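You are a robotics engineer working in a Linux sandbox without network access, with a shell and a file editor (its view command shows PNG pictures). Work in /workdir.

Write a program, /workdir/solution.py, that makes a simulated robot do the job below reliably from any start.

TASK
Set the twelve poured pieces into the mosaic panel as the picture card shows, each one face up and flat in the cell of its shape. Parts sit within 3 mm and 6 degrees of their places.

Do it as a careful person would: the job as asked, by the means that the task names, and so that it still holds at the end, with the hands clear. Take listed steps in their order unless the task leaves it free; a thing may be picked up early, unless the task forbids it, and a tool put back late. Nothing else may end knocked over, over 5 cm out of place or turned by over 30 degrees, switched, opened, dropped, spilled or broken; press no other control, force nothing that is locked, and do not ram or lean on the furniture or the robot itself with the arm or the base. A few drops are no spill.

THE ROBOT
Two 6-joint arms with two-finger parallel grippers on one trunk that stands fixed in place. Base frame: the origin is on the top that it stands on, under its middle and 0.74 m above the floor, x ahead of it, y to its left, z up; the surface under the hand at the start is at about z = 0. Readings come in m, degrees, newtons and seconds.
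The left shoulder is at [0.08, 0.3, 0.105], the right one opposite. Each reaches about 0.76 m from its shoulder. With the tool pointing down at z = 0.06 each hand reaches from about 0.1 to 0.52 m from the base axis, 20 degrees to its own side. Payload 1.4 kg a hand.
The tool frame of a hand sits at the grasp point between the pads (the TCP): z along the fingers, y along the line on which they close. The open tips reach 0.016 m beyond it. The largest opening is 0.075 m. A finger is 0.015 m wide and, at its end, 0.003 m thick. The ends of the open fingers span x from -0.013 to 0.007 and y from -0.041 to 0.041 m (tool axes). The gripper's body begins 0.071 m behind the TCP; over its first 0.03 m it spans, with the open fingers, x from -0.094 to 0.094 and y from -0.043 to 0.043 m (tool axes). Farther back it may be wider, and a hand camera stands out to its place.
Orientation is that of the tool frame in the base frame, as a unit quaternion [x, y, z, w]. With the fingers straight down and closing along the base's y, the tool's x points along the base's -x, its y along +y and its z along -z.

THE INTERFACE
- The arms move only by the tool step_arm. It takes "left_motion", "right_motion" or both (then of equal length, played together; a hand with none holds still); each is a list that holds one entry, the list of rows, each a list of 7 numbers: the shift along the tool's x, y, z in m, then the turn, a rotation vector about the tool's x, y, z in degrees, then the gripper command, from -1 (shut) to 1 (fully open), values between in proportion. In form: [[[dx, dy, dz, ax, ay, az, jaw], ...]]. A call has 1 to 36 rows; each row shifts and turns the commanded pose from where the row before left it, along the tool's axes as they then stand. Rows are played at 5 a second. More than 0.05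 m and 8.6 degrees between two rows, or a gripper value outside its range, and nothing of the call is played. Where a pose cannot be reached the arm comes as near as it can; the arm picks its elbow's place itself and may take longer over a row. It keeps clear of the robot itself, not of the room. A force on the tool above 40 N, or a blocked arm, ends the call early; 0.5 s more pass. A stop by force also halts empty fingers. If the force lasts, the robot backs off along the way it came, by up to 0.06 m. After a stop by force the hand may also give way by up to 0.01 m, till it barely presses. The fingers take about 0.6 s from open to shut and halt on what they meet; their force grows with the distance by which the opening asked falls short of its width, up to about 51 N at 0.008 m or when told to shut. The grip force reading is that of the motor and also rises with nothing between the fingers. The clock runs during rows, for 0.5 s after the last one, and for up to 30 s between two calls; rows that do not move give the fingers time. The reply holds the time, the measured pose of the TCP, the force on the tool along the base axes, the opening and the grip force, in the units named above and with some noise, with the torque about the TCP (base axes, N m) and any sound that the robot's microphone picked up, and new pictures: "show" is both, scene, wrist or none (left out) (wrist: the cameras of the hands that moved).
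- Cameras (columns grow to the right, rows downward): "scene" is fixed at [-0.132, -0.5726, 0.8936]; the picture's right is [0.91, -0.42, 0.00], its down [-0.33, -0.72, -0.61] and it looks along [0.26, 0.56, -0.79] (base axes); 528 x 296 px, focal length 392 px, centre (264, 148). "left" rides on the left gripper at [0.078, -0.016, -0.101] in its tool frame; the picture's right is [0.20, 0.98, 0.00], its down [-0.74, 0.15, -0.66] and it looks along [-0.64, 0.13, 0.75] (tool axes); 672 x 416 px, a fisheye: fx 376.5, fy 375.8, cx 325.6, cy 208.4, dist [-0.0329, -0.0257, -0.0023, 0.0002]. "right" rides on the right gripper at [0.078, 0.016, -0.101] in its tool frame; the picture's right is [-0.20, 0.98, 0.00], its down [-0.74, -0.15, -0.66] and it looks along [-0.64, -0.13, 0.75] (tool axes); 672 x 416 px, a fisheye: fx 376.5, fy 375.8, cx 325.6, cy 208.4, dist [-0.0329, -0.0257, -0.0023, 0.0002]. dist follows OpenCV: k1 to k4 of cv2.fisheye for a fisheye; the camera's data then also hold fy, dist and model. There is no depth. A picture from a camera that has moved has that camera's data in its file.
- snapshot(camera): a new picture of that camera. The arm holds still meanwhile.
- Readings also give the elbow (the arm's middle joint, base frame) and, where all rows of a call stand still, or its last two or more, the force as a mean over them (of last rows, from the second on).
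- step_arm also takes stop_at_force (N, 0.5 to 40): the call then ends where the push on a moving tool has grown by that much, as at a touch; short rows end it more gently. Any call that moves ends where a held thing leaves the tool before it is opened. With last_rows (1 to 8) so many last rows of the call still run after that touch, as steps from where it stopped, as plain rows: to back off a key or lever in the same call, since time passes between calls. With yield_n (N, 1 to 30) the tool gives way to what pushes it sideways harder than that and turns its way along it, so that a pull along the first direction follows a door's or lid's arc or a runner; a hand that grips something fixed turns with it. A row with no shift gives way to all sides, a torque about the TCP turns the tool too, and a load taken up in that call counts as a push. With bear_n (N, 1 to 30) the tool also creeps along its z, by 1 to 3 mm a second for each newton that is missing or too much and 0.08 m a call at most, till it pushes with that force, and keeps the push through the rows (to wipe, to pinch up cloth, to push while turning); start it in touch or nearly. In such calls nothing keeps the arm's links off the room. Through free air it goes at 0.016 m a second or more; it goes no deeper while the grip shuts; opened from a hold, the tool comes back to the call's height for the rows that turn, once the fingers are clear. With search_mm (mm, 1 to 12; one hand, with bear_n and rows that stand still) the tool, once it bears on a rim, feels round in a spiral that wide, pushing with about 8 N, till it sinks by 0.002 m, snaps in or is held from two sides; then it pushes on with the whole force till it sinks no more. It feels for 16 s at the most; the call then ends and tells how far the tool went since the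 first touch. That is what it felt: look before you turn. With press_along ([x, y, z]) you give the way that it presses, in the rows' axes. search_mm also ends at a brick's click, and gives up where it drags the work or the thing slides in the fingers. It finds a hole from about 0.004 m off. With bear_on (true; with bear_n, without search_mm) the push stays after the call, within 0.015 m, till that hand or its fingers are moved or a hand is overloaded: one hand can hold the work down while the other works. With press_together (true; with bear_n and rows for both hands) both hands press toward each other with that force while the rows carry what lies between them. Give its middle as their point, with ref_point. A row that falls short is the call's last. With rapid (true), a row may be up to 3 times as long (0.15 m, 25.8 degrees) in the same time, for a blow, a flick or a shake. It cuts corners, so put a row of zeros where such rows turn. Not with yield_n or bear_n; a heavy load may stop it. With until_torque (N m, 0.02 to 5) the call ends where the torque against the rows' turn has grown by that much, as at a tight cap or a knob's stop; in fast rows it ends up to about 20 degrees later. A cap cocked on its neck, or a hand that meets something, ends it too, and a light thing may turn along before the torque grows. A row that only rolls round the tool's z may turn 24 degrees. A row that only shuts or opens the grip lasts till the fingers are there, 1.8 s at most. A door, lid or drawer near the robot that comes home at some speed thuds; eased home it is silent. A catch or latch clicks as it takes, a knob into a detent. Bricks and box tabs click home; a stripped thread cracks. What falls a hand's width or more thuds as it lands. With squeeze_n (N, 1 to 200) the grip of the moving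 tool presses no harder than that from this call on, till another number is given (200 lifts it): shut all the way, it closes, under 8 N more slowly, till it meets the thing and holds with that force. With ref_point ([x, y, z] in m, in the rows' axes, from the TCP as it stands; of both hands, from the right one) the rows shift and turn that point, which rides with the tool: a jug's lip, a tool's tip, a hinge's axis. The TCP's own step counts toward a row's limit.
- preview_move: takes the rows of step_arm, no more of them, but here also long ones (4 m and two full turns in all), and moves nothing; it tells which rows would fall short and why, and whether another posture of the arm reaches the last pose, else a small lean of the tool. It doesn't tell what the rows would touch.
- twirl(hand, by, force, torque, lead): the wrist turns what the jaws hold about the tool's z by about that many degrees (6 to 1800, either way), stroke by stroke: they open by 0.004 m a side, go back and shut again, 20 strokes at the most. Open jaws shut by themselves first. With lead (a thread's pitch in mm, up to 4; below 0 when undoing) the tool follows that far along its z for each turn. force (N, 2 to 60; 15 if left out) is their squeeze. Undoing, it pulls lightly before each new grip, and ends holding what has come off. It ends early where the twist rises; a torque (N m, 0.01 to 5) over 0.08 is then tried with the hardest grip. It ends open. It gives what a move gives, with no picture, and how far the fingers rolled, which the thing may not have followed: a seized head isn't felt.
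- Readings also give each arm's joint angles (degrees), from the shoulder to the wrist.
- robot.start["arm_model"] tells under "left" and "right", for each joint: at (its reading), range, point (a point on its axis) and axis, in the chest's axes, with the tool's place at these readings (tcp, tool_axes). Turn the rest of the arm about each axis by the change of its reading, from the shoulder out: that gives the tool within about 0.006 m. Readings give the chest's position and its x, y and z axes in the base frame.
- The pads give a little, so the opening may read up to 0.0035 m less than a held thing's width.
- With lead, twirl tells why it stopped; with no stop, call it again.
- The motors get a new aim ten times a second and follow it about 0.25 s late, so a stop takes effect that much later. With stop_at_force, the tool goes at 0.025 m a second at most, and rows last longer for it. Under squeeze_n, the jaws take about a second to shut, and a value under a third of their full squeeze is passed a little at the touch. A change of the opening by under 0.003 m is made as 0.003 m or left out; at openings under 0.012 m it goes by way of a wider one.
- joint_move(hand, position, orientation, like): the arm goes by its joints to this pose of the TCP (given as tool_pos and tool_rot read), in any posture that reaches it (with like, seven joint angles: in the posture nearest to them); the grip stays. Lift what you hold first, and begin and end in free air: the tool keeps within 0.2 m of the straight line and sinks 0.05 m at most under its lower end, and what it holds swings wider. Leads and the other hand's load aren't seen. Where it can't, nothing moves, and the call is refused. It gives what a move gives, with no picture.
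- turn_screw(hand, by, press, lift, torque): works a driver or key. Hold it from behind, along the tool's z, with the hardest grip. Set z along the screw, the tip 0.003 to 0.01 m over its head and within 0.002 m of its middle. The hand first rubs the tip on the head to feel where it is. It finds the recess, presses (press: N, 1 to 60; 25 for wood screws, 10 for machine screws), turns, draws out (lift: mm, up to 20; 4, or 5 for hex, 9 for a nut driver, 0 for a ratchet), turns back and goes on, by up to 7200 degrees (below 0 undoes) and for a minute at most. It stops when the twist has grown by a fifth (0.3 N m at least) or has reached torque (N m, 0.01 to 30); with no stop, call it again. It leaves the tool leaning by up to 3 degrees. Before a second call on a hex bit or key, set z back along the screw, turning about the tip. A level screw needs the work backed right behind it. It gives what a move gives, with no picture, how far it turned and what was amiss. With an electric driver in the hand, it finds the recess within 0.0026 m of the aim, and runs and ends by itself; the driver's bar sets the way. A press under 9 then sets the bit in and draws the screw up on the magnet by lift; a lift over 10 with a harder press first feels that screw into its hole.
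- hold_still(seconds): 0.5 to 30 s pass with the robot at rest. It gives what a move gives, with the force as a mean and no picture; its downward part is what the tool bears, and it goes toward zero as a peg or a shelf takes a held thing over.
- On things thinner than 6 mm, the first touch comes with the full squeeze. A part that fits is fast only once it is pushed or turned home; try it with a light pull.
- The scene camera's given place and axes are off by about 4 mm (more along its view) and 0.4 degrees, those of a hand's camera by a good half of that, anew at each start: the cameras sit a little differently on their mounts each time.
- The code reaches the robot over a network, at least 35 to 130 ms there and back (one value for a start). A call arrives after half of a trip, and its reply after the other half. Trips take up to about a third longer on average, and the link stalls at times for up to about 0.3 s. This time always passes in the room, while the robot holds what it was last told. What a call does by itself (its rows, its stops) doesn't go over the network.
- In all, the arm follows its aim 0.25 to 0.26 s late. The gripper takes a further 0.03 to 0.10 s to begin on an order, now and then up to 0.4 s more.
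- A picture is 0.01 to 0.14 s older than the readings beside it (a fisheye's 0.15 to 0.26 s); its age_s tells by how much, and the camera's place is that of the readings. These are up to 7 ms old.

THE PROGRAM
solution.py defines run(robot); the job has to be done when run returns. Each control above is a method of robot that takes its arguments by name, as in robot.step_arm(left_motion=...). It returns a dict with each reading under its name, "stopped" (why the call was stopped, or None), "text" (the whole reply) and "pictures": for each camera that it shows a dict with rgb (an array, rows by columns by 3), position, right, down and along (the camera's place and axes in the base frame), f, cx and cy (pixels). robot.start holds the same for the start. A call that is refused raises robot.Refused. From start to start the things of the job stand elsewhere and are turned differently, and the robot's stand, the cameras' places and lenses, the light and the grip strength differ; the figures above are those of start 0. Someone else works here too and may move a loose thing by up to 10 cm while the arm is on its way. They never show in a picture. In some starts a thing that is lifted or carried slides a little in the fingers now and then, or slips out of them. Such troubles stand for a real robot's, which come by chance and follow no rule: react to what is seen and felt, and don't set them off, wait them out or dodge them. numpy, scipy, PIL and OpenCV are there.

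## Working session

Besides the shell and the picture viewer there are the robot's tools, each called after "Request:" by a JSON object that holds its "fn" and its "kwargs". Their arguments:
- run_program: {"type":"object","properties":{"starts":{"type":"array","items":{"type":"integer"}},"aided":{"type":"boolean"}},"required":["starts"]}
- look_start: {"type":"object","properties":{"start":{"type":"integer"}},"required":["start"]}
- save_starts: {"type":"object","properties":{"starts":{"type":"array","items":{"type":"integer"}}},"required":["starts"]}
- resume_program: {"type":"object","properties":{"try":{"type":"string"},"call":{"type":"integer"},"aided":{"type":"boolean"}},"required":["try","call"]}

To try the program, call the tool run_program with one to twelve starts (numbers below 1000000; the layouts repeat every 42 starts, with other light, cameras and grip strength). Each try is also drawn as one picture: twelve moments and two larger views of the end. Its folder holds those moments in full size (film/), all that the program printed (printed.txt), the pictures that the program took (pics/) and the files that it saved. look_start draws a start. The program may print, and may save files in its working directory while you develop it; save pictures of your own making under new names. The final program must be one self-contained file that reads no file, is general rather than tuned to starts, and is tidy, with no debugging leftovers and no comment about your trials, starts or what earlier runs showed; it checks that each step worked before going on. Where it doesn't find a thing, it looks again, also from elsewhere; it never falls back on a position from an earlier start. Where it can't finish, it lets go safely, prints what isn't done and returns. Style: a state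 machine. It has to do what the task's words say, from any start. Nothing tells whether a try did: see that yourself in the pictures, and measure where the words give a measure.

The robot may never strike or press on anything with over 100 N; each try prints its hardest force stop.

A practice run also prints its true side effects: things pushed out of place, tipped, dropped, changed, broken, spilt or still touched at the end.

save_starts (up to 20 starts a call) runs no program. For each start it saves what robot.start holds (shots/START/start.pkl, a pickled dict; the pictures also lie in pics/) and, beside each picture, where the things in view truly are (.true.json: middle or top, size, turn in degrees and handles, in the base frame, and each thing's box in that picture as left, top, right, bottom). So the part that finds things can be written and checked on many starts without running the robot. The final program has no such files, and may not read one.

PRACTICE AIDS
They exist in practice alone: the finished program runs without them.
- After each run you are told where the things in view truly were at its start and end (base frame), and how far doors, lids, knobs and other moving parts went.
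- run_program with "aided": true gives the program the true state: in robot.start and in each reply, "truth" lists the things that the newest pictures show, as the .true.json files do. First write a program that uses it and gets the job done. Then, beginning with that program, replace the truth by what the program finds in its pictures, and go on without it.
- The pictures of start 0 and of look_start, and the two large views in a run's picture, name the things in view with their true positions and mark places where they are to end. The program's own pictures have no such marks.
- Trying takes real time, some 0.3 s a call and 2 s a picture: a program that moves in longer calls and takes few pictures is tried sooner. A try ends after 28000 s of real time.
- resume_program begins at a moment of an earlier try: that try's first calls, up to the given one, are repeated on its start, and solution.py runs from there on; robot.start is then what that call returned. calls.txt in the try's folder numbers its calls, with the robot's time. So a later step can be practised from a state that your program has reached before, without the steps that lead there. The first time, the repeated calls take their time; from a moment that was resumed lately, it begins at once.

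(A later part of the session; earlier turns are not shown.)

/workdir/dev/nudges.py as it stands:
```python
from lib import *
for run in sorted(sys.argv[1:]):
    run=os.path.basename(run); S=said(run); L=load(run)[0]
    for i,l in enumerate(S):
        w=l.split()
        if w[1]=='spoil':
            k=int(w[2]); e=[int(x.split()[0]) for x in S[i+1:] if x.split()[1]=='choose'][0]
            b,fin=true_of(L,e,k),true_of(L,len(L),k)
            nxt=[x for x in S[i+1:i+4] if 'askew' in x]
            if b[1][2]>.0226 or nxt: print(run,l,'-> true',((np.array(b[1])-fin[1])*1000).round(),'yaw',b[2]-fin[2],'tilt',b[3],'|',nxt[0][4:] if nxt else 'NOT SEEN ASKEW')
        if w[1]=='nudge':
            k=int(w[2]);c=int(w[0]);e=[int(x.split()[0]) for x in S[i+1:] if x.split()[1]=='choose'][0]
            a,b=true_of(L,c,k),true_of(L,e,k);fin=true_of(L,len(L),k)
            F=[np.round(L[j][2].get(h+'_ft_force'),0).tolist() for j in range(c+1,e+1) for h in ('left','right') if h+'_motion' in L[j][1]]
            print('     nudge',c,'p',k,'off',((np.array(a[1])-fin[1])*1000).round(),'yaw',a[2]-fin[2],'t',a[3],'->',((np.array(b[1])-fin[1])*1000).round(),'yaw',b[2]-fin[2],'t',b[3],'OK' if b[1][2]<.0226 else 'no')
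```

Request:
{"fn": "run_program", "kwargs": {"starts": [2,5,14,21,26,39], "aided": true}}

```text
start 2: the program ran to its end; ended at 452 s after 176 calls; force stops 0; side effects: none; picture: runs/023_start2/film.png
truly, at the start (base frame, m): mosaic panel middle [0.233, 0.03, 0.011], turned 13.0 degrees; poured mosaic piece middle [0.46, 0.149, 0.008], turned -46.0 degrees; poured mosaic piece middle [0.481, 0.285, 0.008], turned -51.0 degrees; poured mosaic piece middle [0.251, -0.233, 0.008], turned -55.0 degrees; poured mosaic piece middle [0.247, 0.443, 0.008], turned 124.0 degrees; poured mosaic piece middle [0.457, -0.09, 0.008], turned 46.0 degrees; poured mosaic piece middle [0.05, 0.13, 0.008], turned -87.0 degrees; poured mosaic piece middle [0.385, 0.339, 0.008], turned 169.0 degrees; poured mosaic piece middle [0.361, 0.206, 0.008], turned -27.0 degrees; poured mosaic piece middle [0.371, -0.216, 0.008], turned -138.0 degrees; poured mosaic piece middle [0.348, -0.127, 0.008], turned 89.0 degrees; poured mosaic piece middle [0.253, 0.349, 0.008], turned 103.0 degrees; poured mosaic piece middle [0.474, -0.193, 0.008], turned 161.0 degrees; grooved mold wall middle [0.38, -0.42, 0.02], turned -180.0 degrees; grooved mold wall middle [0.38, -0.495, 0.02], turned -180.0 degrees; paint bottle middle [0.64, 0.41, 0.093], turned -100.0 degrees
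truly, at the end (base frame, m): mosaic panel middle [0.233, 0.03, 0.011], turned 13.0 degrees; poured mosaic piece middle [0.172, -0.035, 0.022], turned 13.0 degrees; poured mosaic piece middle [0.213, -0.02, 0.022], turned 12.0 degrees; poured mosaic piece middle [0.265, -0.016, 0.022], turned 13.0 degrees; poured mosaic piece middle [0.313, 0.002, 0.022], turned 14.0 degrees; poured mosaic piece middle [0.162, 0.017, 0.022], turned 13.0 degrees; poured mosaic piece middle [0.215, 0.031, 0.022], turned 13.0 degrees; poured mosaic piece middle [0.262, 0.027, 0.022], turned 13.0 degrees; poured mosaic piece middle [0.303, 0.058, 0.022], turned 13.0 degrees; poured mosaic piece middle [0.145, 0.062, 0.022], turned 14.0 degrees; poured mosaic piece middle [0.19, 0.071, 0.022], turned 13.0 degrees; poured mosaic piece middle [0.245, 0.079, 0.022], turned 13.0 degrees; poured mosaic piece middle [0.29, 0.097, 0.022], turned 14.0 degrees; grooved mold wall middle [0.38, -0.42, 0.02], turned -180.0 degrees; grooved mold wall middle [0.38, -0.495, 0.02], turned -180.0 degrees; mold base plate middle [0.34, -0.72, 0.038], turned -90.0 degrees
All twelve pieces are set.
{'begin': 1, 'survey': 1, 'choose': 20, 'reach': 19, 'grip': 12, 'carry': 12, 'insert': 12, 'inspect': 17, 'nudge': 5, 'check': 1, 'finish': 1} cpu 37 MB 240
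[]

start 5: the program ran to its end; ended at 510 s after 199 calls; force stops 0; side effects: none; picture: runs/023_start5/film.png
truly, at the start (base frame, m): mosaic panel middle [0.332, 0.038, 0.011], turned 88.0 degrees; poured mosaic piece middle [0.477, -0.243, 0.008], turned -3.0 degrees; poured mosaic piece middle [0.483, 0.068, 0.008], turned -114.0 degrees; poured mosaic piece middle [0.342, -0.262, 0.008], turned 80.0 degrees; poured mosaic piece middle [0.172, 0.144, 0.008], turned 0.0 degrees; poured mosaic piece middle [0.166, -0.133, 0.008], turned 85.0 degrees; poured mosaic piece middle [0.316, 0.367, 0.008], turned 6.0 degrees; poured mosaic piece middle [0.406, 0.211, 0.008], turned -65.0 degrees; poured mosaic piece middle [0.588, 0.284, 0.008], turned -72.0 degrees; poured mosaic piece middle [0.491, -0.337, 0.008], turned 48.0 degrees; poured mosaic piece middle [0.364, -0.166, 0.008], turned -33.0 degrees; poured mosaic piece middle [0.496, 0.313, 0.008], turned 33.0 degrees; poured mosaic piece middle [0.169, 0.049, 0.008], turned 116.0 degrees; grooved mold wall middle [0.38, -0.42, 0.02], turned -180.0 degrees; grooved mold wall middle [0.38, -0.495, 0.02], turned -180.0 degrees; paint bottle middle [0.64, 0.41, 0.093], turned -100.0 degrees
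truly, at the end (base frame, m): mosaic panel middle [0.332, 0.038, 0.011], turned 88.0 degrees; poured mosaic piece middle [0.379, -0.038, 0.022], turned 88.0 degrees; poured mosaic piece middle [0.375, 0.006, 0.022], turned 88.0 degrees; poured mosaic piece middle [0.385, 0.056, 0.022], turned 88.0 degrees; poured mosaic piece middle [0.38, 0.107, 0.022], turned 88.0 degrees; poured mosaic piece middle [0.326, -0.034, 0.022], turned 88.0 degrees; poured mosaic piece middle [0.325, 0.02, 0.022], turned 87.0 degrees; poured mosaic piece middle [0.342, 0.066, 0.022], turned 87.0 degrees; poured mosaic piece middle [0.324, 0.111, 0.022], turned 88.0 degrees; poured mosaic piece middle [0.279, -0.04, 0.022], turned 88.0 degrees; poured mosaic piece middle [0.282, 0.006, 0.022], turned 88.0 degrees; poured mosaic piece middle [0.288, 0.062, 0.022], turned 88.0 degrees; poured mosaic piece middle [0.283, 0.109, 0.022], turned 88.0 degrees; grooved mold wall middle [0.38, -0.42, 0.02], turned -180.0 degrees; grooved mold wall middle [0.38, -0.495, 0.02], turned -180.0 degrees; mold base plate middle [0.34, -0.72, 0.038], turned -90.0 degrees
All twelve pieces are set.
{'begin': 1, 'survey': 1, 'choose': 21, 'reach': 20, 'grip': 14, 'carry': 12, 'insert': 12, 'inspect': 20, 'nudge': 6, 'check': 1, 'finish': 1} cpu 42 MB 240
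[]

start 14: the program ran to its end; ended at 564 s after 218 calls; force stops 0; side effects: none; picture: runs/023_start14/film.png
truly, at the start (base frame, m): mosaic panel middle [0.391, 0.198, 0.011], turned -172.0 degrees; poured mosaic piece middle [0.355, 0.001, 0.008], turned -115.0 degrees; poured mosaic piece middle [0.463, 0.442, 0.008], turned -99.0 degrees; poured mosaic piece middle [0.244, -0.191, 0.008], turned -110.0 degrees; poured mosaic piece middle [0.608, 0.417, 0.008], turned 87.0 degrees; poured mosaic piece middle [0.477, -0.07, 0.008], turned -96.0 degrees; poured mosaic piece middle [0.266, 0.387, 0.008], turned 92.0 degrees; poured mosaic piece middle [0.161, 0.24, 0.008], turned 95.0 degrees; poured mosaic piece middle [0.355, 0.384, 0.008], turned 1.0 degrees; poured mosaic piece middle [0.344, -0.123, 0.008], turned -176.0 degrees; poured mosaic piece middle [0.205, 0.07, 0.008], turned -18.0 degrees; poured mosaic piece middle [0.377, 0.538, 0.008], turned 96.0 degrees; poured mosaic piece middle [0.439, 0.036, 0.008], turned -57.0 degrees; grooved mold wall middle [0.38, -0.32, 0.02], turned -180.0 degrees; grooved mold wall middle [0.38, -0.395, 0.02], turned -180.0 degrees; round mold core middle [0.47, -0.54, 0.009], turned -90.0 degrees
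truly, at the end (base frame, m): mosaic panel middle [0.391, 0.198, 0.011], turned -172.0 degrees; poured mosaic piece middle [0.459, 0.255, 0.022], turned -172.0 degrees; poured mosaic piece middle [0.414, 0.247, 0.022], turned -172.0 degrees; poured mosaic piece middle [0.364, 0.247, 0.022], turned -173.0 degrees; poured mosaic piece middle [0.314, 0.232, 0.022], turned -172.0 degrees; poured mosaic piece middle [0.463, 0.205, 0.022], turned -172.0 degrees; poured mosaic piece middle [0.409, 0.194, 0.022], turned -172.0 degrees; poured mosaic piece middle [0.362, 0.203, 0.022], turned -172.0 degrees; poured mosaic piece middle [0.319, 0.178, 0.022], turned -172.0 degrees; poured mosaic piece middle [0.476, 0.158, 0.022], turned -172.0 degrees; poured mosaic piece middle [0.43, 0.153, 0.022], turned -172.0 degrees; poured mosaic piece middle [0.375, 0.149, 0.022], turned -172.0 degrees; poured mosaic piece middle [0.329, 0.136, 0.022], turned -172.0 degrees; grooved mold wall middle [0.38, -0.395, 0.02], turned -180.0 degrees; grooved mold wall middle [0.38, -0.32, 0.02], turned -180.0 degrees; mold base plate middle [0.34, -0.62, 0.038], turned -90.0 degrees
All twelve pieces are set.
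{'begin': 1, 'survey': 1, 'choose': 23, 'search': 2, 'reach': 19, 'grip': 18, 'carry': 12, 'insert': 12, 'inspect': 18, 'nudge': 1, 'recover': 1, 'check': 2, 'finish': 1} cpu 49 MB 239
['47   interrupted: stopped in row 8 (left hand): the held thing left th']

start 21: the program ran to its end; ended at 629 s after 256 calls; force stops 0; side effects: none; picture: runs/023_start21/film.png
truly, at the start (base frame, m): mosaic panel middle [0.339, 0.013, 0.011], turned -88.0 degrees; poured mosaic piece middle [0.305, -0.217, 0.008], turned 76.0 degrees; poured mosaic piece middle [0.447, 0.338, 0.008], turned -146.0 degrees; poured mosaic piece middle [0.166, -0.117, 0.008], turned -43.0 degrees; poured mosaic piece middle [0.173, 0.078, 0.008], turned 48.0 degrees; poured mosaic piece middle [0.222, -0.235, 0.008], turned 4.0 degrees; poured mosaic piece middle [0.243, 0.283, 0.008], turned -153.0 degrees; poured mosaic piece middle [0.371, 0.212, 0.008], turned -166.0 degrees; poured mosaic piece middle [0.188, 0.177, 0.008], turned -63.0 degrees; poured mosaic piece middle [0.436, -0.324, 0.008], turned 12.0 degrees; poured mosaic piece middle [0.304, -0.303, 0.008], turned -140.0 degrees; poured mosaic piece middle [0.323, 0.427, 0.008], turned -17.0 degrees; poured mosaic piece middle [0.433, -0.165, 0.008], turned -44.0 degrees; grooved mold wall middle [0.38, -0.42, 0.02], turned -180.0 degrees; grooved mold wall middle [0.38, -0.495, 0.02], turned -180.0 degrees; paint bottle middle [0.64, 0.41, 0.093], turned -100.0 degrees
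truly, at the end (base frame, m): mosaic panel middle [0.339, 0.013, 0.011], turned -88.0 degrees; poured mosaic piece middle [0.287, 0.085, 0.022], turned -88.0 degrees; poured mosaic piece middle [0.294, 0.042, 0.022], turned -89.0 degrees; poured mosaic piece middle [0.287, -0.008, 0.022], turned -88.0 degrees; poured mosaic piece middle [0.296, -0.06, 0.022], turned -88.0 degrees; poured mosaic piece middle [0.34, 0.085, 0.022], turned -88.0 degrees; poured mosaic piece middle [0.344, 0.031, 0.022], turned -88.0 degrees; poured mosaic piece middle [0.331, -0.016, 0.022], turned -89.0 degrees; poured mosaic piece middle [0.353, -0.06, 0.022], turned -88.0 degrees; poured mosaic piece middle [0.387, 0.094, 0.022], turned -88.0 degrees; poured mosaic piece middle [0.387, 0.047, 0.022], turned -88.0 degrees; poured mosaic piece middle [0.385, -0.007, 0.022], turned -87.0 degrees; poured mosaic piece middle [0.394, -0.055, 0.022], turned -87.0 degrees; grooved mold wall middle [0.38, -0.42, 0.02], turned -180.0 degrees; grooved mold wall middle [0.38, -0.495, 0.02], turned -180.0 degrees; mold base plate middle [0.34, -0.72, 0.038], turned -90.0 degrees
All twelve pieces are set.
{'begin': 1, 'survey': 1, 'choose': 31, 'reach': 28, 'grip': 21, 'carry': 12, 'insert': 12, 'inspect': 18, 'nudge': 4, 'search': 2, 'slide': 1, 'check': 1, 'finish': 1} cpu 61 MB 240
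[]

start 26: the program ran to its end; ended at 451 s after 179 calls; force stops 0; side effects: none; picture: runs/023_start26/film.png
truly, at the start (base frame, m): mosaic panel middle [0.371, -0.047, 0.011], turned -84.0 degrees; poured mosaic piece middle [0.244, -0.234, 0.008], turned 86.0 degrees; poured mosaic piece middle [0.468, 0.249, 0.008], turned -5.0 degrees; poured mosaic piece middle [0.375, -0.391, 0.008], turned -133.0 degrees; poured mosaic piece middle [0.373, 0.288, 0.008], turned 150.0 degrees; poured mosaic piece middle [0.226, -0.446, 0.008], turned -106.0 degrees; poured mosaic piece middle [0.465, 0.135, 0.008], turned -5.0 degrees; poured mosaic piece middle [0.356, 0.179, 0.008], turned 35.0 degrees; poured mosaic piece middle [0.439, -0.282, 0.008], turned -127.0 degrees; poured mosaic piece middle [0.183, 0.042, 0.008], turned -1.0 degrees; poured mosaic piece middle [0.106, -0.03, 0.008], turned -99.0 degrees; poured mosaic piece middle [0.263, -0.365, 0.008], turned -89.0 degrees; grooved mold wall middle [0.38, -0.52, 0.02], turned -180.0 degrees; paint bottle middle [0.64, 0.31, 0.093], turned -100.0 degrees; paint bottle middle [0.67, 0.39, 0.093], turned -80.0 degrees; grooved mold wall middle [0.38, -0.595, 0.02], turned -180.0 degrees
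truly, at the end (base frame, m): mosaic panel middle [0.371, -0.047, 0.011], turned -84.0 degrees; poured mosaic piece middle [0.322, -0.022, 0.022], turned -84.0 degrees; poured mosaic piece middle [0.32, -0.072, 0.022], turned -84.0 degrees; poured mosaic piece middle [0.334, -0.123, 0.022], turned -85.0 degrees; poured mosaic piece middle [0.366, 0.025, 0.022], turned -85.0 degrees; poured mosaic piece middle [0.375, -0.028, 0.022], turned -85.0 degrees; poured mosaic piece middle [0.364, -0.076, 0.022], turned -84.0 degrees; poured mosaic piece middle [0.388, -0.12, 0.022], turned -84.0 degrees; poured mosaic piece middle [0.413, 0.036, 0.022], turned -85.0 degrees; poured mosaic piece middle [0.416, -0.01, 0.022], turned -84.0 degrees; poured mosaic piece middle [0.419, -0.064, 0.022], turned -84.0 degrees; poured mosaic piece middle [0.43, -0.111, 0.022], turned -83.0 degrees; grooved mold wall middle [0.38, -0.52, 0.02], turned -180.0 degrees; grooved mold wall middle [0.38, -0.595, 0.02], turned -180.0 degrees; round mold core middle [0.47, -0.74, 0.009], turned -90.0 degrees; paint bottle middle [0.64, 0.31, 0.093], turned -100.0 degrees
All twelve pieces are set.
{'begin': 1, 'survey': 1, 'choose': 18, 'reach': 17, 'grip': 13, 'carry': 12, 'insert': 12, 'inspect': 16, 'nudge': 3, 'check': 1, 'finish': 1} cpu 35 MB 239
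[]

start 39: the program ran to its end; ended at 544 s after 214 calls; force stops 0; side effects: none; picture: runs/023_start39/film.png
truly, at the start (base frame, m): mosaic panel middle [0.35, -0.16, 0.011], turned -90.0 degrees; poured mosaic piece middle [0.212, -0.203, 0.008], turned -103.0 degrees; poured mosaic piece middle [0.592, 0.132, 0.008], turned -83.0 degrees; poured mosaic piece middle [0.486, -0.393, 0.008], turned 105.0 degrees; poured mosaic piece middle [0.097, 0.167, 0.008], turned -12.0 degrees; poured mosaic piece middle [0.321, -0.425, 0.008], turned -107.0 degrees; poured mosaic piece middle [0.243, 0.153, 0.008], turned -53.0 degrees; poured mosaic piece middle [0.444, 0.085, 0.008], turned -163.0 degrees; poured mosaic piece middle [0.084, -0.056, 0.008], turned 100.0 degrees; poured mosaic piece middle [0.495, -0.479, 0.008], turned -139.0 degrees; poured mosaic piece middle [0.169, -0.103, 0.008], turned -23.0 degrees; poured mosaic piece middle [0.414, 0.191, 0.008], turned 72.0 degrees; poured mosaic piece middle [0.499, -0.276, 0.008], turned 145.0 degrees; paint bottle middle [0.64, 0.21, 0.093], turned -100.0 degrees; paint bottle middle [0.67, 0.29, 0.093], turned -80.0 degrees; picture card middle [0.647, -0.145, 0.133], turned -90.0 degrees
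truly, at the end (base frame, m): mosaic panel middle [0.35, -0.16, 0.011], turned -90.0 degrees; poured mosaic piece middle [0.301, -0.085, 0.022], turned -91.0 degrees; poured mosaic piece middle [0.305, -0.13, 0.022], turned -90.0 degrees; poured mosaic piece middle [0.296, -0.179, 0.022], turned -90.0 degrees; poured mosaic piece middle [0.305, -0.232, 0.022], turned -90.0 degrees; poured mosaic piece middle [0.353, -0.087, 0.022], turned -90.0 degrees; poured mosaic piece middle [0.355, -0.141, 0.022], turned -90.0 degrees; poured mosaic piece middle [0.341, -0.188, 0.022], turned -89.0 degrees; poured mosaic piece middle [0.36, -0.234, 0.022], turned -90.0 degrees; poured mosaic piece middle [0.401, -0.081, 0.022], turned -91.0 degrees; poured mosaic piece middle [0.398, -0.127, 0.022], turned -90.0 degrees; poured mosaic piece middle [0.395, -0.183, 0.022], turned -90.0 degrees; poured mosaic piece middle [0.402, -0.229, 0.022], turned -90.0 degrees; grooved mold wall middle [0.38, -0.62, 0.02], turned -180.0 degrees; grooved mold wall middle [0.38, -0.695, 0.02], turned -180.0 degrees
All twelve pieces are set.
{'begin': 1, 'survey': 1, 'choose': 25, 'reach': 24, 'grip': 14, 'carry': 12, 'insert': 12, 'inspect': 21, 'nudge': 6, 'slide': 1, 'check': 1, 'finish': 1} cpu 50 MB 240
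[]
```

```bash
cd /workdir/dev; python nudges.py ../runs/023_*; for r in ../runs/023_start{14,21,39,2}; do echo $r; python brief.py $(basename $r) | grep -v "None.*: reach grip carry insert \(spoil \)\?inspect$" | cut -c1-230; done
```

```text
023_start14 35   spoil 5 6.8 mm 2.1 deg -> true [ 6. -1.  6.] yaw 3.0 tilt 13 |  askew [-6.06  2.45  6.13  6.62 10.38  2.76] True
     nudge 39 p 5 off [ 6. -1.  6.] yaw 3.0 t 13 -> [0. 0. 0.] yaw 0.0 t 0 OK
023_start2 34   spoil 6 0.2 mm 13.2 deg -> true [1. 1. 0.] yaw 0.0 tilt 0 |  askew [-0.21  1.54  2.13  0.09  0.2  -0.75] True
023_start2 44   spoil 7 0.9 mm 13.8 deg -> true [-1. -1.  7.] yaw 14.0 tilt 0 |  askew [-0.39  0.46  7.61 -1.39  1.35 13.12] True
     nudge 48 p 7 off [-1. -1.  7.] yaw 14.0 t 0 -> [-1. -2.  4.] yaw 3.0 t 8 no
     nudge 54 p 7 off [-1. -2.  4.] yaw 3.0 t 8 -> [0. 0. 0.] yaw 0.0 t 0 OK
023_start2 75   spoil 0 7.1 mm -4.4 deg -> true [-1.  4.  5.] yaw -3.0 tilt 7 |  askew [ 0.01  4.67  5.95  6.64 -0.6  -3.06] True
     nudge 79 p 0 off [-1.  4.  5.] yaw -3.0 t 7 -> [0. 0. 0.] yaw 0.0 t 0 OK
023_start2 90   spoil 2 0.3 mm -9.5 deg -> true [-1. -5.  4.] yaw 1.0 tilt 11 |  askew [-0.3  -3.32  2.53 -9.4  -1.05  1.07] True
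     nudge 94 p 2 off [-1. -5.  4.] yaw 1.0 t 11 -> [0. 0. 0.] yaw 0.0 t 0 OK
023_start2 129   spoil 4 4.8 mm 0.5 deg -> true [-4. -2.  5.] yaw 2.0 tilt 5 |   askew [-5.24 -0.58  5.74  0.43  4.62  1.74] True
     nudge 132 p 4 off [-4. -2.  5.] yaw 2.0 t 5 -> [0. 0. 0.] yaw 0.0 t 0 OK
023_start21 26   spoil 1 0.7 mm -15.0 deg -> true [-1.  1.  7.] yaw -14.0 tilt 0 |  askew [-2.85 -0.78  7.67  3.35  2.79 -5.27] True
     nudge 32 p 1 off [-1.  1.  7.] yaw -14.0 t 0 -> [ 1. -2.  5.] yaw -10.0 t 9 no
     nudge 39 p 1 off [ 1. -2.  5.] yaw -10.0 t 9 -> [ 0. -1.  0.] yaw 1.0 t 0 OK
023_start21 121   spoil 7 6.4 mm -0.4 deg -> true [-3.  3.  6.] yaw -2.0 tilt 10 |   askew [-2.91 -3.82  6.25 -7.61  5.26 -1.87] True
     nudge 125 p 7 off [-3.  3.  6.] yaw -2.0 t 10 -> [0. 0. 0.] yaw 0.0 t 0 OK
023_start21 147   spoil 0 7.0 mm 1.8 deg -> true [1. 4. 3.] yaw -1.0 tilt 9 |   askew [-2.71  1.57  6.53  0.2   8.27 -0.43] True
     nudge 151 p 0 off [1. 4. 3.] yaw -1.0 t 9 -> [0. 0. 0.] yaw 0.0 t 0 OK
023_start26 52   spoil 2 5.6 mm -0.6 deg -> true [ 0. -5.  4.] yaw 0.0 tilt 7 |  askew [ 5.1  -0.63  5.77  1.48 -5.64  0.62] True
     nudge 55 p 2 off [ 0. -5.  4.] yaw 0.0 t 7 -> [0. 0. 0.] yaw 0.0 t 0 OK
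023_start26 119   spoil 8 5.1 mm -1.4 deg -> true [0. 3. 4.] yaw -6.0 tilt 11 |   askew [-4.64 -2.94  8.19 -2.74  8.73 -7.6 ] True
     nudge 123 p 8 off [0. 3. 4.] yaw -6.0 t 11 -> [0. 0. 0.] yaw 0.0 t 0 OK
023_start26 152   spoil 3 6.1 mm 1.0 deg -> true [-4. -1.  3.] yaw 2.0 tilt 8 |   askew [ 1.31 -2.73  4.83 -4.1  -1.02  1.85] True
     nudge 156 p 3 off [-4. -1.  3.] yaw 2.0 t 8 -> [0. 0. 0.] yaw 0.0 t 0 OK
023_start39 38   spoil 0 7.1 mm -0.2 deg -> true [-1.  4.  4.] yaw 6.0 tilt 9 |  askew [-6.06 -3.9   9.71 -1.7   4.86  3.44] True
     nudge 42 p 0 off [-1.  4.  4.] yaw 6.0 t 9 -> [ 0. -1.  0.] yaw 1.0 t 0 OK
023_start39 66   spoil 11 0.4 mm -9.3 deg -> true [-1. -1.  7.] yaw -9.0 tilt 0 |  askew [ 0.71 -0.94  7.62  0.21  0.76 -9.32] True
     nudge 69 p 11 off [-1. -1.  7.] yaw -9.0 t 0 -> [1. 0. 3.] yaw -3.0 t 11 no
     nudge 75 p 11 off [1. 0. 3.] yaw -3.0 t 11 -> [0. 0. 0.] yaw 0.0 t 0 OK
023_start39 110   spoil 8 7.0 mm 0.4 deg -> true [2. 0. 4.] yaw 6.0 tilt 9 |   askew [-1.39  0.91  6.38  7.09 -1.15  4.83] True
     nudge 114 p 8 off [2. 0. 4.] yaw 6.0 t 9 -> [0. 0. 0.] yaw 0.0 t 0 OK
023_start39 126   spoil 3 1.8 mm 14.9 deg -> true [2. 3. 7.] yaw 15.0 tilt 0 |   askew [-1.94  2.49  7.85 -0.76  0.13 15.24] True
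     nudge 129 p 3 off [2. 3. 7.] yaw 15.0 t 0 -> [-2.  1.  7.] yaw 15.0 t 0 no
     nudge 135 p 3 off [-2.  1.  7.] yaw 15.0 t 0 -> [0. 0. 0.] yaw 0.0 t 0 OK
023_start5 40   spoil 10 1.9 mm -11.7 deg -> true [-2.  0.  4.] yaw -4.0 tilt 8 |  askew [ 0.52  3.77  4.94  7.57 -0.23 -4.16] True
     nudge 44 p 10 off [-2.  0.  4.] yaw -4.0 t 8 -> [0. 0. 0.] yaw 0.0 t 0 OK
023_start5 56   spoil 11 1.8 mm -11.4 deg -> true [-2.  1.  3.] yaw -4.0 tilt 12 |  askew [ 0.78  2.52  4.15 10.59  2.24 -4.02] True
     nudge 59 p 11 off [-2.  1.  3.] yaw -4.0 t 12 -> [0. 0. 0.] yaw 0.0 t 0 OK
023_start5 105   spoil 8 5.1 mm 2.3 deg -> true [0. 3. 4.] yaw 0.0 tilt 13 |   askew [ 4.33  3.    7.24  2.02 -7.92 -1.69] True
     nudge 109 p 8 off [0. 3. 4.] yaw 0.0 t 13 -> [-1.  2.  4.] yaw 1.0 t 13 no
     nudge 115 p 8 off [-1.  2.  4.] yaw 1.0 t 13 -> [0. 0. 0.] yaw 0.0 t 0 OK
023_start5 136   spoil 9 1.8 mm 11.1 deg -> true [-2.  1.  4.] yaw 7.0 tilt 8 |   askew [-0.29  2.38  4.64  7.48 -0.51  6.6 ] True
     nudge 140 p 9 off [-2.  1.  4.] yaw 7.0 t 8 -> [-2.  1.  4.] yaw 7.0 t 8 no
     nudge 146 p 9 off [-2.  1.  4.] yaw 7.0 t 8 -> [0. 0. 0.] yaw 0.0 t 0 OK
../runs/023_start14
 begin survey missing search@18
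  PANEL [0.391, 0.198, 0.011] -172.0
27 5 1 Grasp 0.7 None [T@27 266 387 8 y92 t0]: reach grip carry insert spoil inspect askew([-6.06 2.45 6.13 6.62 10.38 2.76] True)
36 5 1 Touch 0.3 None [T@36 415 193 28 y-169 t13]: reach nudge inspect
43 9 1 Grasp 0.8 None [T@43 205 70 8 y-18 t0]: reach grip !47( the held thing left the tool;) recover lost(9 [0.22 0.07 0. ])
110 2 -1 Grasp 5.7 [ 0.26 -0.02] [T@110 244 -191 8 y-110 t0]: reach grip lay_down inspect
127 3 1 Grasp 11.0 [0.38 0.38] [T@130 608 417 8 y87 t0]: reach grip lay_down inspect
149 4 -1 Grasp 6.5 [ 0.28 -0.02] [T@149 477 -70 8 y-96 t0]: reach grip lay_down inspect
171 6 1 Grasp 4.1 [0.18 0.14] [T@171 161 240 8 y95 t0]: reach grip lay_down inspect
190 8 -1 Grasp 6.5 [ 0.34 -0.02] [T@190 344 -123 8 y-176 t0]: reach grip lay_down inspect
199 8 1 Grasp 3.8 None [T@199 327 -15 8 y161 t0]: reach grip carry insert inspect check@209 search@215 check@217 finish
../runs/023_start21
 begin survey missing
  PANEL [0.339, 0.013, 0.011] -88.0
18 1 1 Grasp 0.6 None [T@18 447 338 8 y-146 t0]: reach grip carry insert spoil inspect askew([-2.85 -0.78 7.67 3.35 2.79 -5.27] True)
27 1 1 Touch 0.0 None [T@27 293 43 29 y-103 t0]: reach
30 1 1 Touch 0.0 None [T@30 293 43 29 y-103 t0]: reach nudge inspect askew([ 2.75 2.48 6.77 6.35 -5.35 -10.39] True)
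36 1 -1 Touch 0.2 None [T@36 295 40 27 y-99 t9]: reach nudge inspect
106 7 1 Grasp 3.0 None [T@106 188 177 8 y-63 t0]: reach grip carry insert spoil inspect askew([-2.91 -3.82 6.25 -7.61 5.26 -1.87] True)
122 7 -1 Touch 0.0 None [T@122 350 -57 28 y-90 t10]: reach nudge inspect
138 0 -1 Grasp 5.2 None [T@138 305 -217 8 y76 t0]: reach grip carry slid insert spoil inspect askew([-2.71 1.57 6.53 0.2 8.27 -0.43] True)
148 0 1 Touch 0.0 None [T@148 288 89 25 y-89 t9]: reach nudge inspect
155 8 -1 Grasp 7.0 [ 0.16 -0.06] [T@155 436 -324 8 y12 t0]: reach grip
163 8 -1 Grasp 8.1 [ 0.16 -0.06] [T@163 436 -324 8 y11 t0]: reach grip
171 8 -1 Grasp 11.6 [ 0.16 -0.06] [T@171 432 -322 8 y10 t0]: reach grip
179 8 -1 Grasp 14.6 [ 0.16 -0.06] [T@179 431 -323 8 y14 t0]: reach grip
187 8 -1 Grasp 17.6 [ 0.16 -0.06] [T@187 424 -324 8 y17 t0]: reach grip
195 8 -1 Grasp 8.0 [ 0.16 -0.06] [T@195 415 -326 8 y18 t0]: reach grip
203 8 -1 Grasp 8.0 [ 0.16 -0.06] [T@203 410 -325 8 y19 t0]: reach grip
211 8 -1 Grasp 11.6 [ 0.16 -0.06] [T@211 408 -325 8 y18 t0]: reach grip
215 8 -1 Grasp 14.6 [ 0.16 -0.06] [T@215 415 -323 16 y109 t90]: reach search@218 g(0.60 r3 407,-332,18 [0.76, 1.0, 0.89]) g(0.23 r2 407,-334,19 [0.48, 0.0, 0.42]) g(0.18 r4 424,-325,21 [0.81, 0.75, 0.6])
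221 8 -1 Touch 0.0 [ 0.35 -0.35] [T@221 411 -323 16 y106 t90]: reach slide inspect search@226
227 8 -1 Grasp 5.0 [ 0.16 -0.06] [T@227 389 -329 8 y24 t0]: reach grip lay_down inspect
238 8 1 Grasp 3.5 None [T@238 150 -60 8 y2 t0]: reach grip carry insert inspect check@251 finish
../runs/023_start39
 begin survey missing
  PANEL [0.35, -0.16, 0.011] -90.0
31 0 -1 Grasp 1.2 None [T@31 212 -203 8 y-103 t0]: reach grip carry insert spoil inspect askew([-6.06 -3.9 9.71 -1.7 4.86 3.44] True)
39 0 -1 Touch 0.0 None [T@39 300 -81 26 y-85 t9]: reach nudge inspect
59 11 -1 Grasp 1.5 None [T@59 499 -276 8 y145 t0]: reach grip carry insert spoil inspect askew([ 0.71 -0.94 7.62 0.21 0.76 -9.32] True)
67 11 -1 Touch 0.0 None [T@67 401 -230 29 y-99 t0]: reach nudge inspect askew([-2.11 2.42 7.92 4.71 2.92 -4.44] True)
73 11 -1 Touch 0.0 None [T@73 403 -229 25 y-93 t11]: reach nudge inspect
79 2 -1 Grasp 1.7 None [T@79 486 -393 8 y105 t0]: reach grip carry insert inspect askew([ 2.05 0.62 3.09 -0.17 -0.9 -0.14] True)
88 2 -1 Touch 0.0 None [T@88 298 -180 22 y-90 t0]: reach
99 8 -1 Grasp 3.4 None [T@99 495 -479 8 y-139 t0]: reach grip carry insert spoil inspect askew([-1.39 0.91 6.38 7.09 -1.15 4.83] True)
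111 8 -1 Touch 0.4 None [T@111 403 -81 26 y-85 t9]: reach nudge inspect
118 3 -1 Grasp 5.0 None [T@118 97 167 8 y-12 t0]: reach grip carry insert spoil inspect askew([-1.94 2.49 7.85 -0.76 0.13 15.24] True)
127 3 -1 Touch 0.0 None [T@127 307 -229 29 y-75 t0]: reach nudge inspect askew([-0.25 -1.3 8.2 -0.77 0.43 14.83] True)
133 3 -1 Touch 0.0 None [T@133 303 -231 29 y-75 t0]: reach nudge inspect askew([-0.59 -0.15 2.76 -0.07 1.71 0.61] True)
139 3 -1 Touch 0.0 None [T@139 305 -232 22 y-90 t0]: reach
141 6 1 Grasp 5.5 [0.26 0.04] [T@141 444 85 8 y-163 t0]: reach
156 7 -1 Grasp 5.9 [ 0.2 -0.12] [T@156 84 -56 8 y100 t0]: reach grip lay_down inspect
174 10 1 Grasp 6.1 [0.26 0.04] [T@174 414 191 8 y72 t0]: reach grip lay_down inspect
191 1 1 Touch 13.6 [0.51 0.15] [T@191 592 132 8 y-83 t0]: reach slide inspect
197 1 1 Grasp 2.2 None [T@197 518 137 8 y-83 t0]: reach grip carry insert spoil inspect check@209 finish
../runs/023_start2
 begin survey missing
  PANEL [0.233, 0.03, 0.011] 13.0
26 6 1 Grasp 0.7 None [T@26 385 339 8 y169 t0]: reach grip carry insert spoil inspect askew([-0.21 1.54 2.13 0.09 0.2 -0.75] True)
35 6 1 Touch 0.0 None [T@35 263 28 22 y13 t0]: reach
37 7 1 Grasp 0.8 None [T@37 361 206 8 y-27 t0]: reach grip carry insert spoil inspect askew([-0.39 0.46 7.61 -1.39 1.35 13.12] True)
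45 7 1 Touch 0.0 None [T@45 302 57 29 y27 t0]: reach nudge inspect askew([-2.5 -1.87 5.95 -2.48 7.51 3.83] True)
52 7 1 Touch 0.0 None [T@52 302 56 26 y16 t8]: reach nudge inspect
66 0 1 Grasp 1.1 None [T@66 460 149 8 y-46 t0]: reach grip carry insert spoil inspect askew([ 0.01 4.67 5.95 6.64 -0.6 -3.06] True)
76 0 -1 Touch 0.0 None [T@76 171 -31 27 y10 t7]: reach nudge inspect
83 2 -1 Grasp 0.5 None [T@83 251 -233 8 y-55 t0]: reach grip carry insert spoil inspect askew([-0.3 -3.32 2.53 -9.4 -1.05 1.07] True)
91 2 1 Touch 0.0 None [T@91 264 -21 26 y14 t11]: reach nudge inspect
119 4 -1 Grasp 2.7 None [T@119 457 -90 8 y46 t0]: reach grip carry insert spoil inspect askew([-5.24 -0.58 5.74 0.43 4.62 1.74] True)
130 4 -1 Touch 0.0 None [T@130 158 15 27 y15 t5]: reach nudge inspect askew([-1.9 0.78 2.98 -1.39 2.51 -0.47] True)
136 4 -1 Touch 0.0 None [T@136 162 17 22 y13 t0]: reach
160 11 -1 Grasp 3.2 None [T@160 474 -193 8 y161 t0]: reach grip carry insert spoil inspect check@173 finish
```

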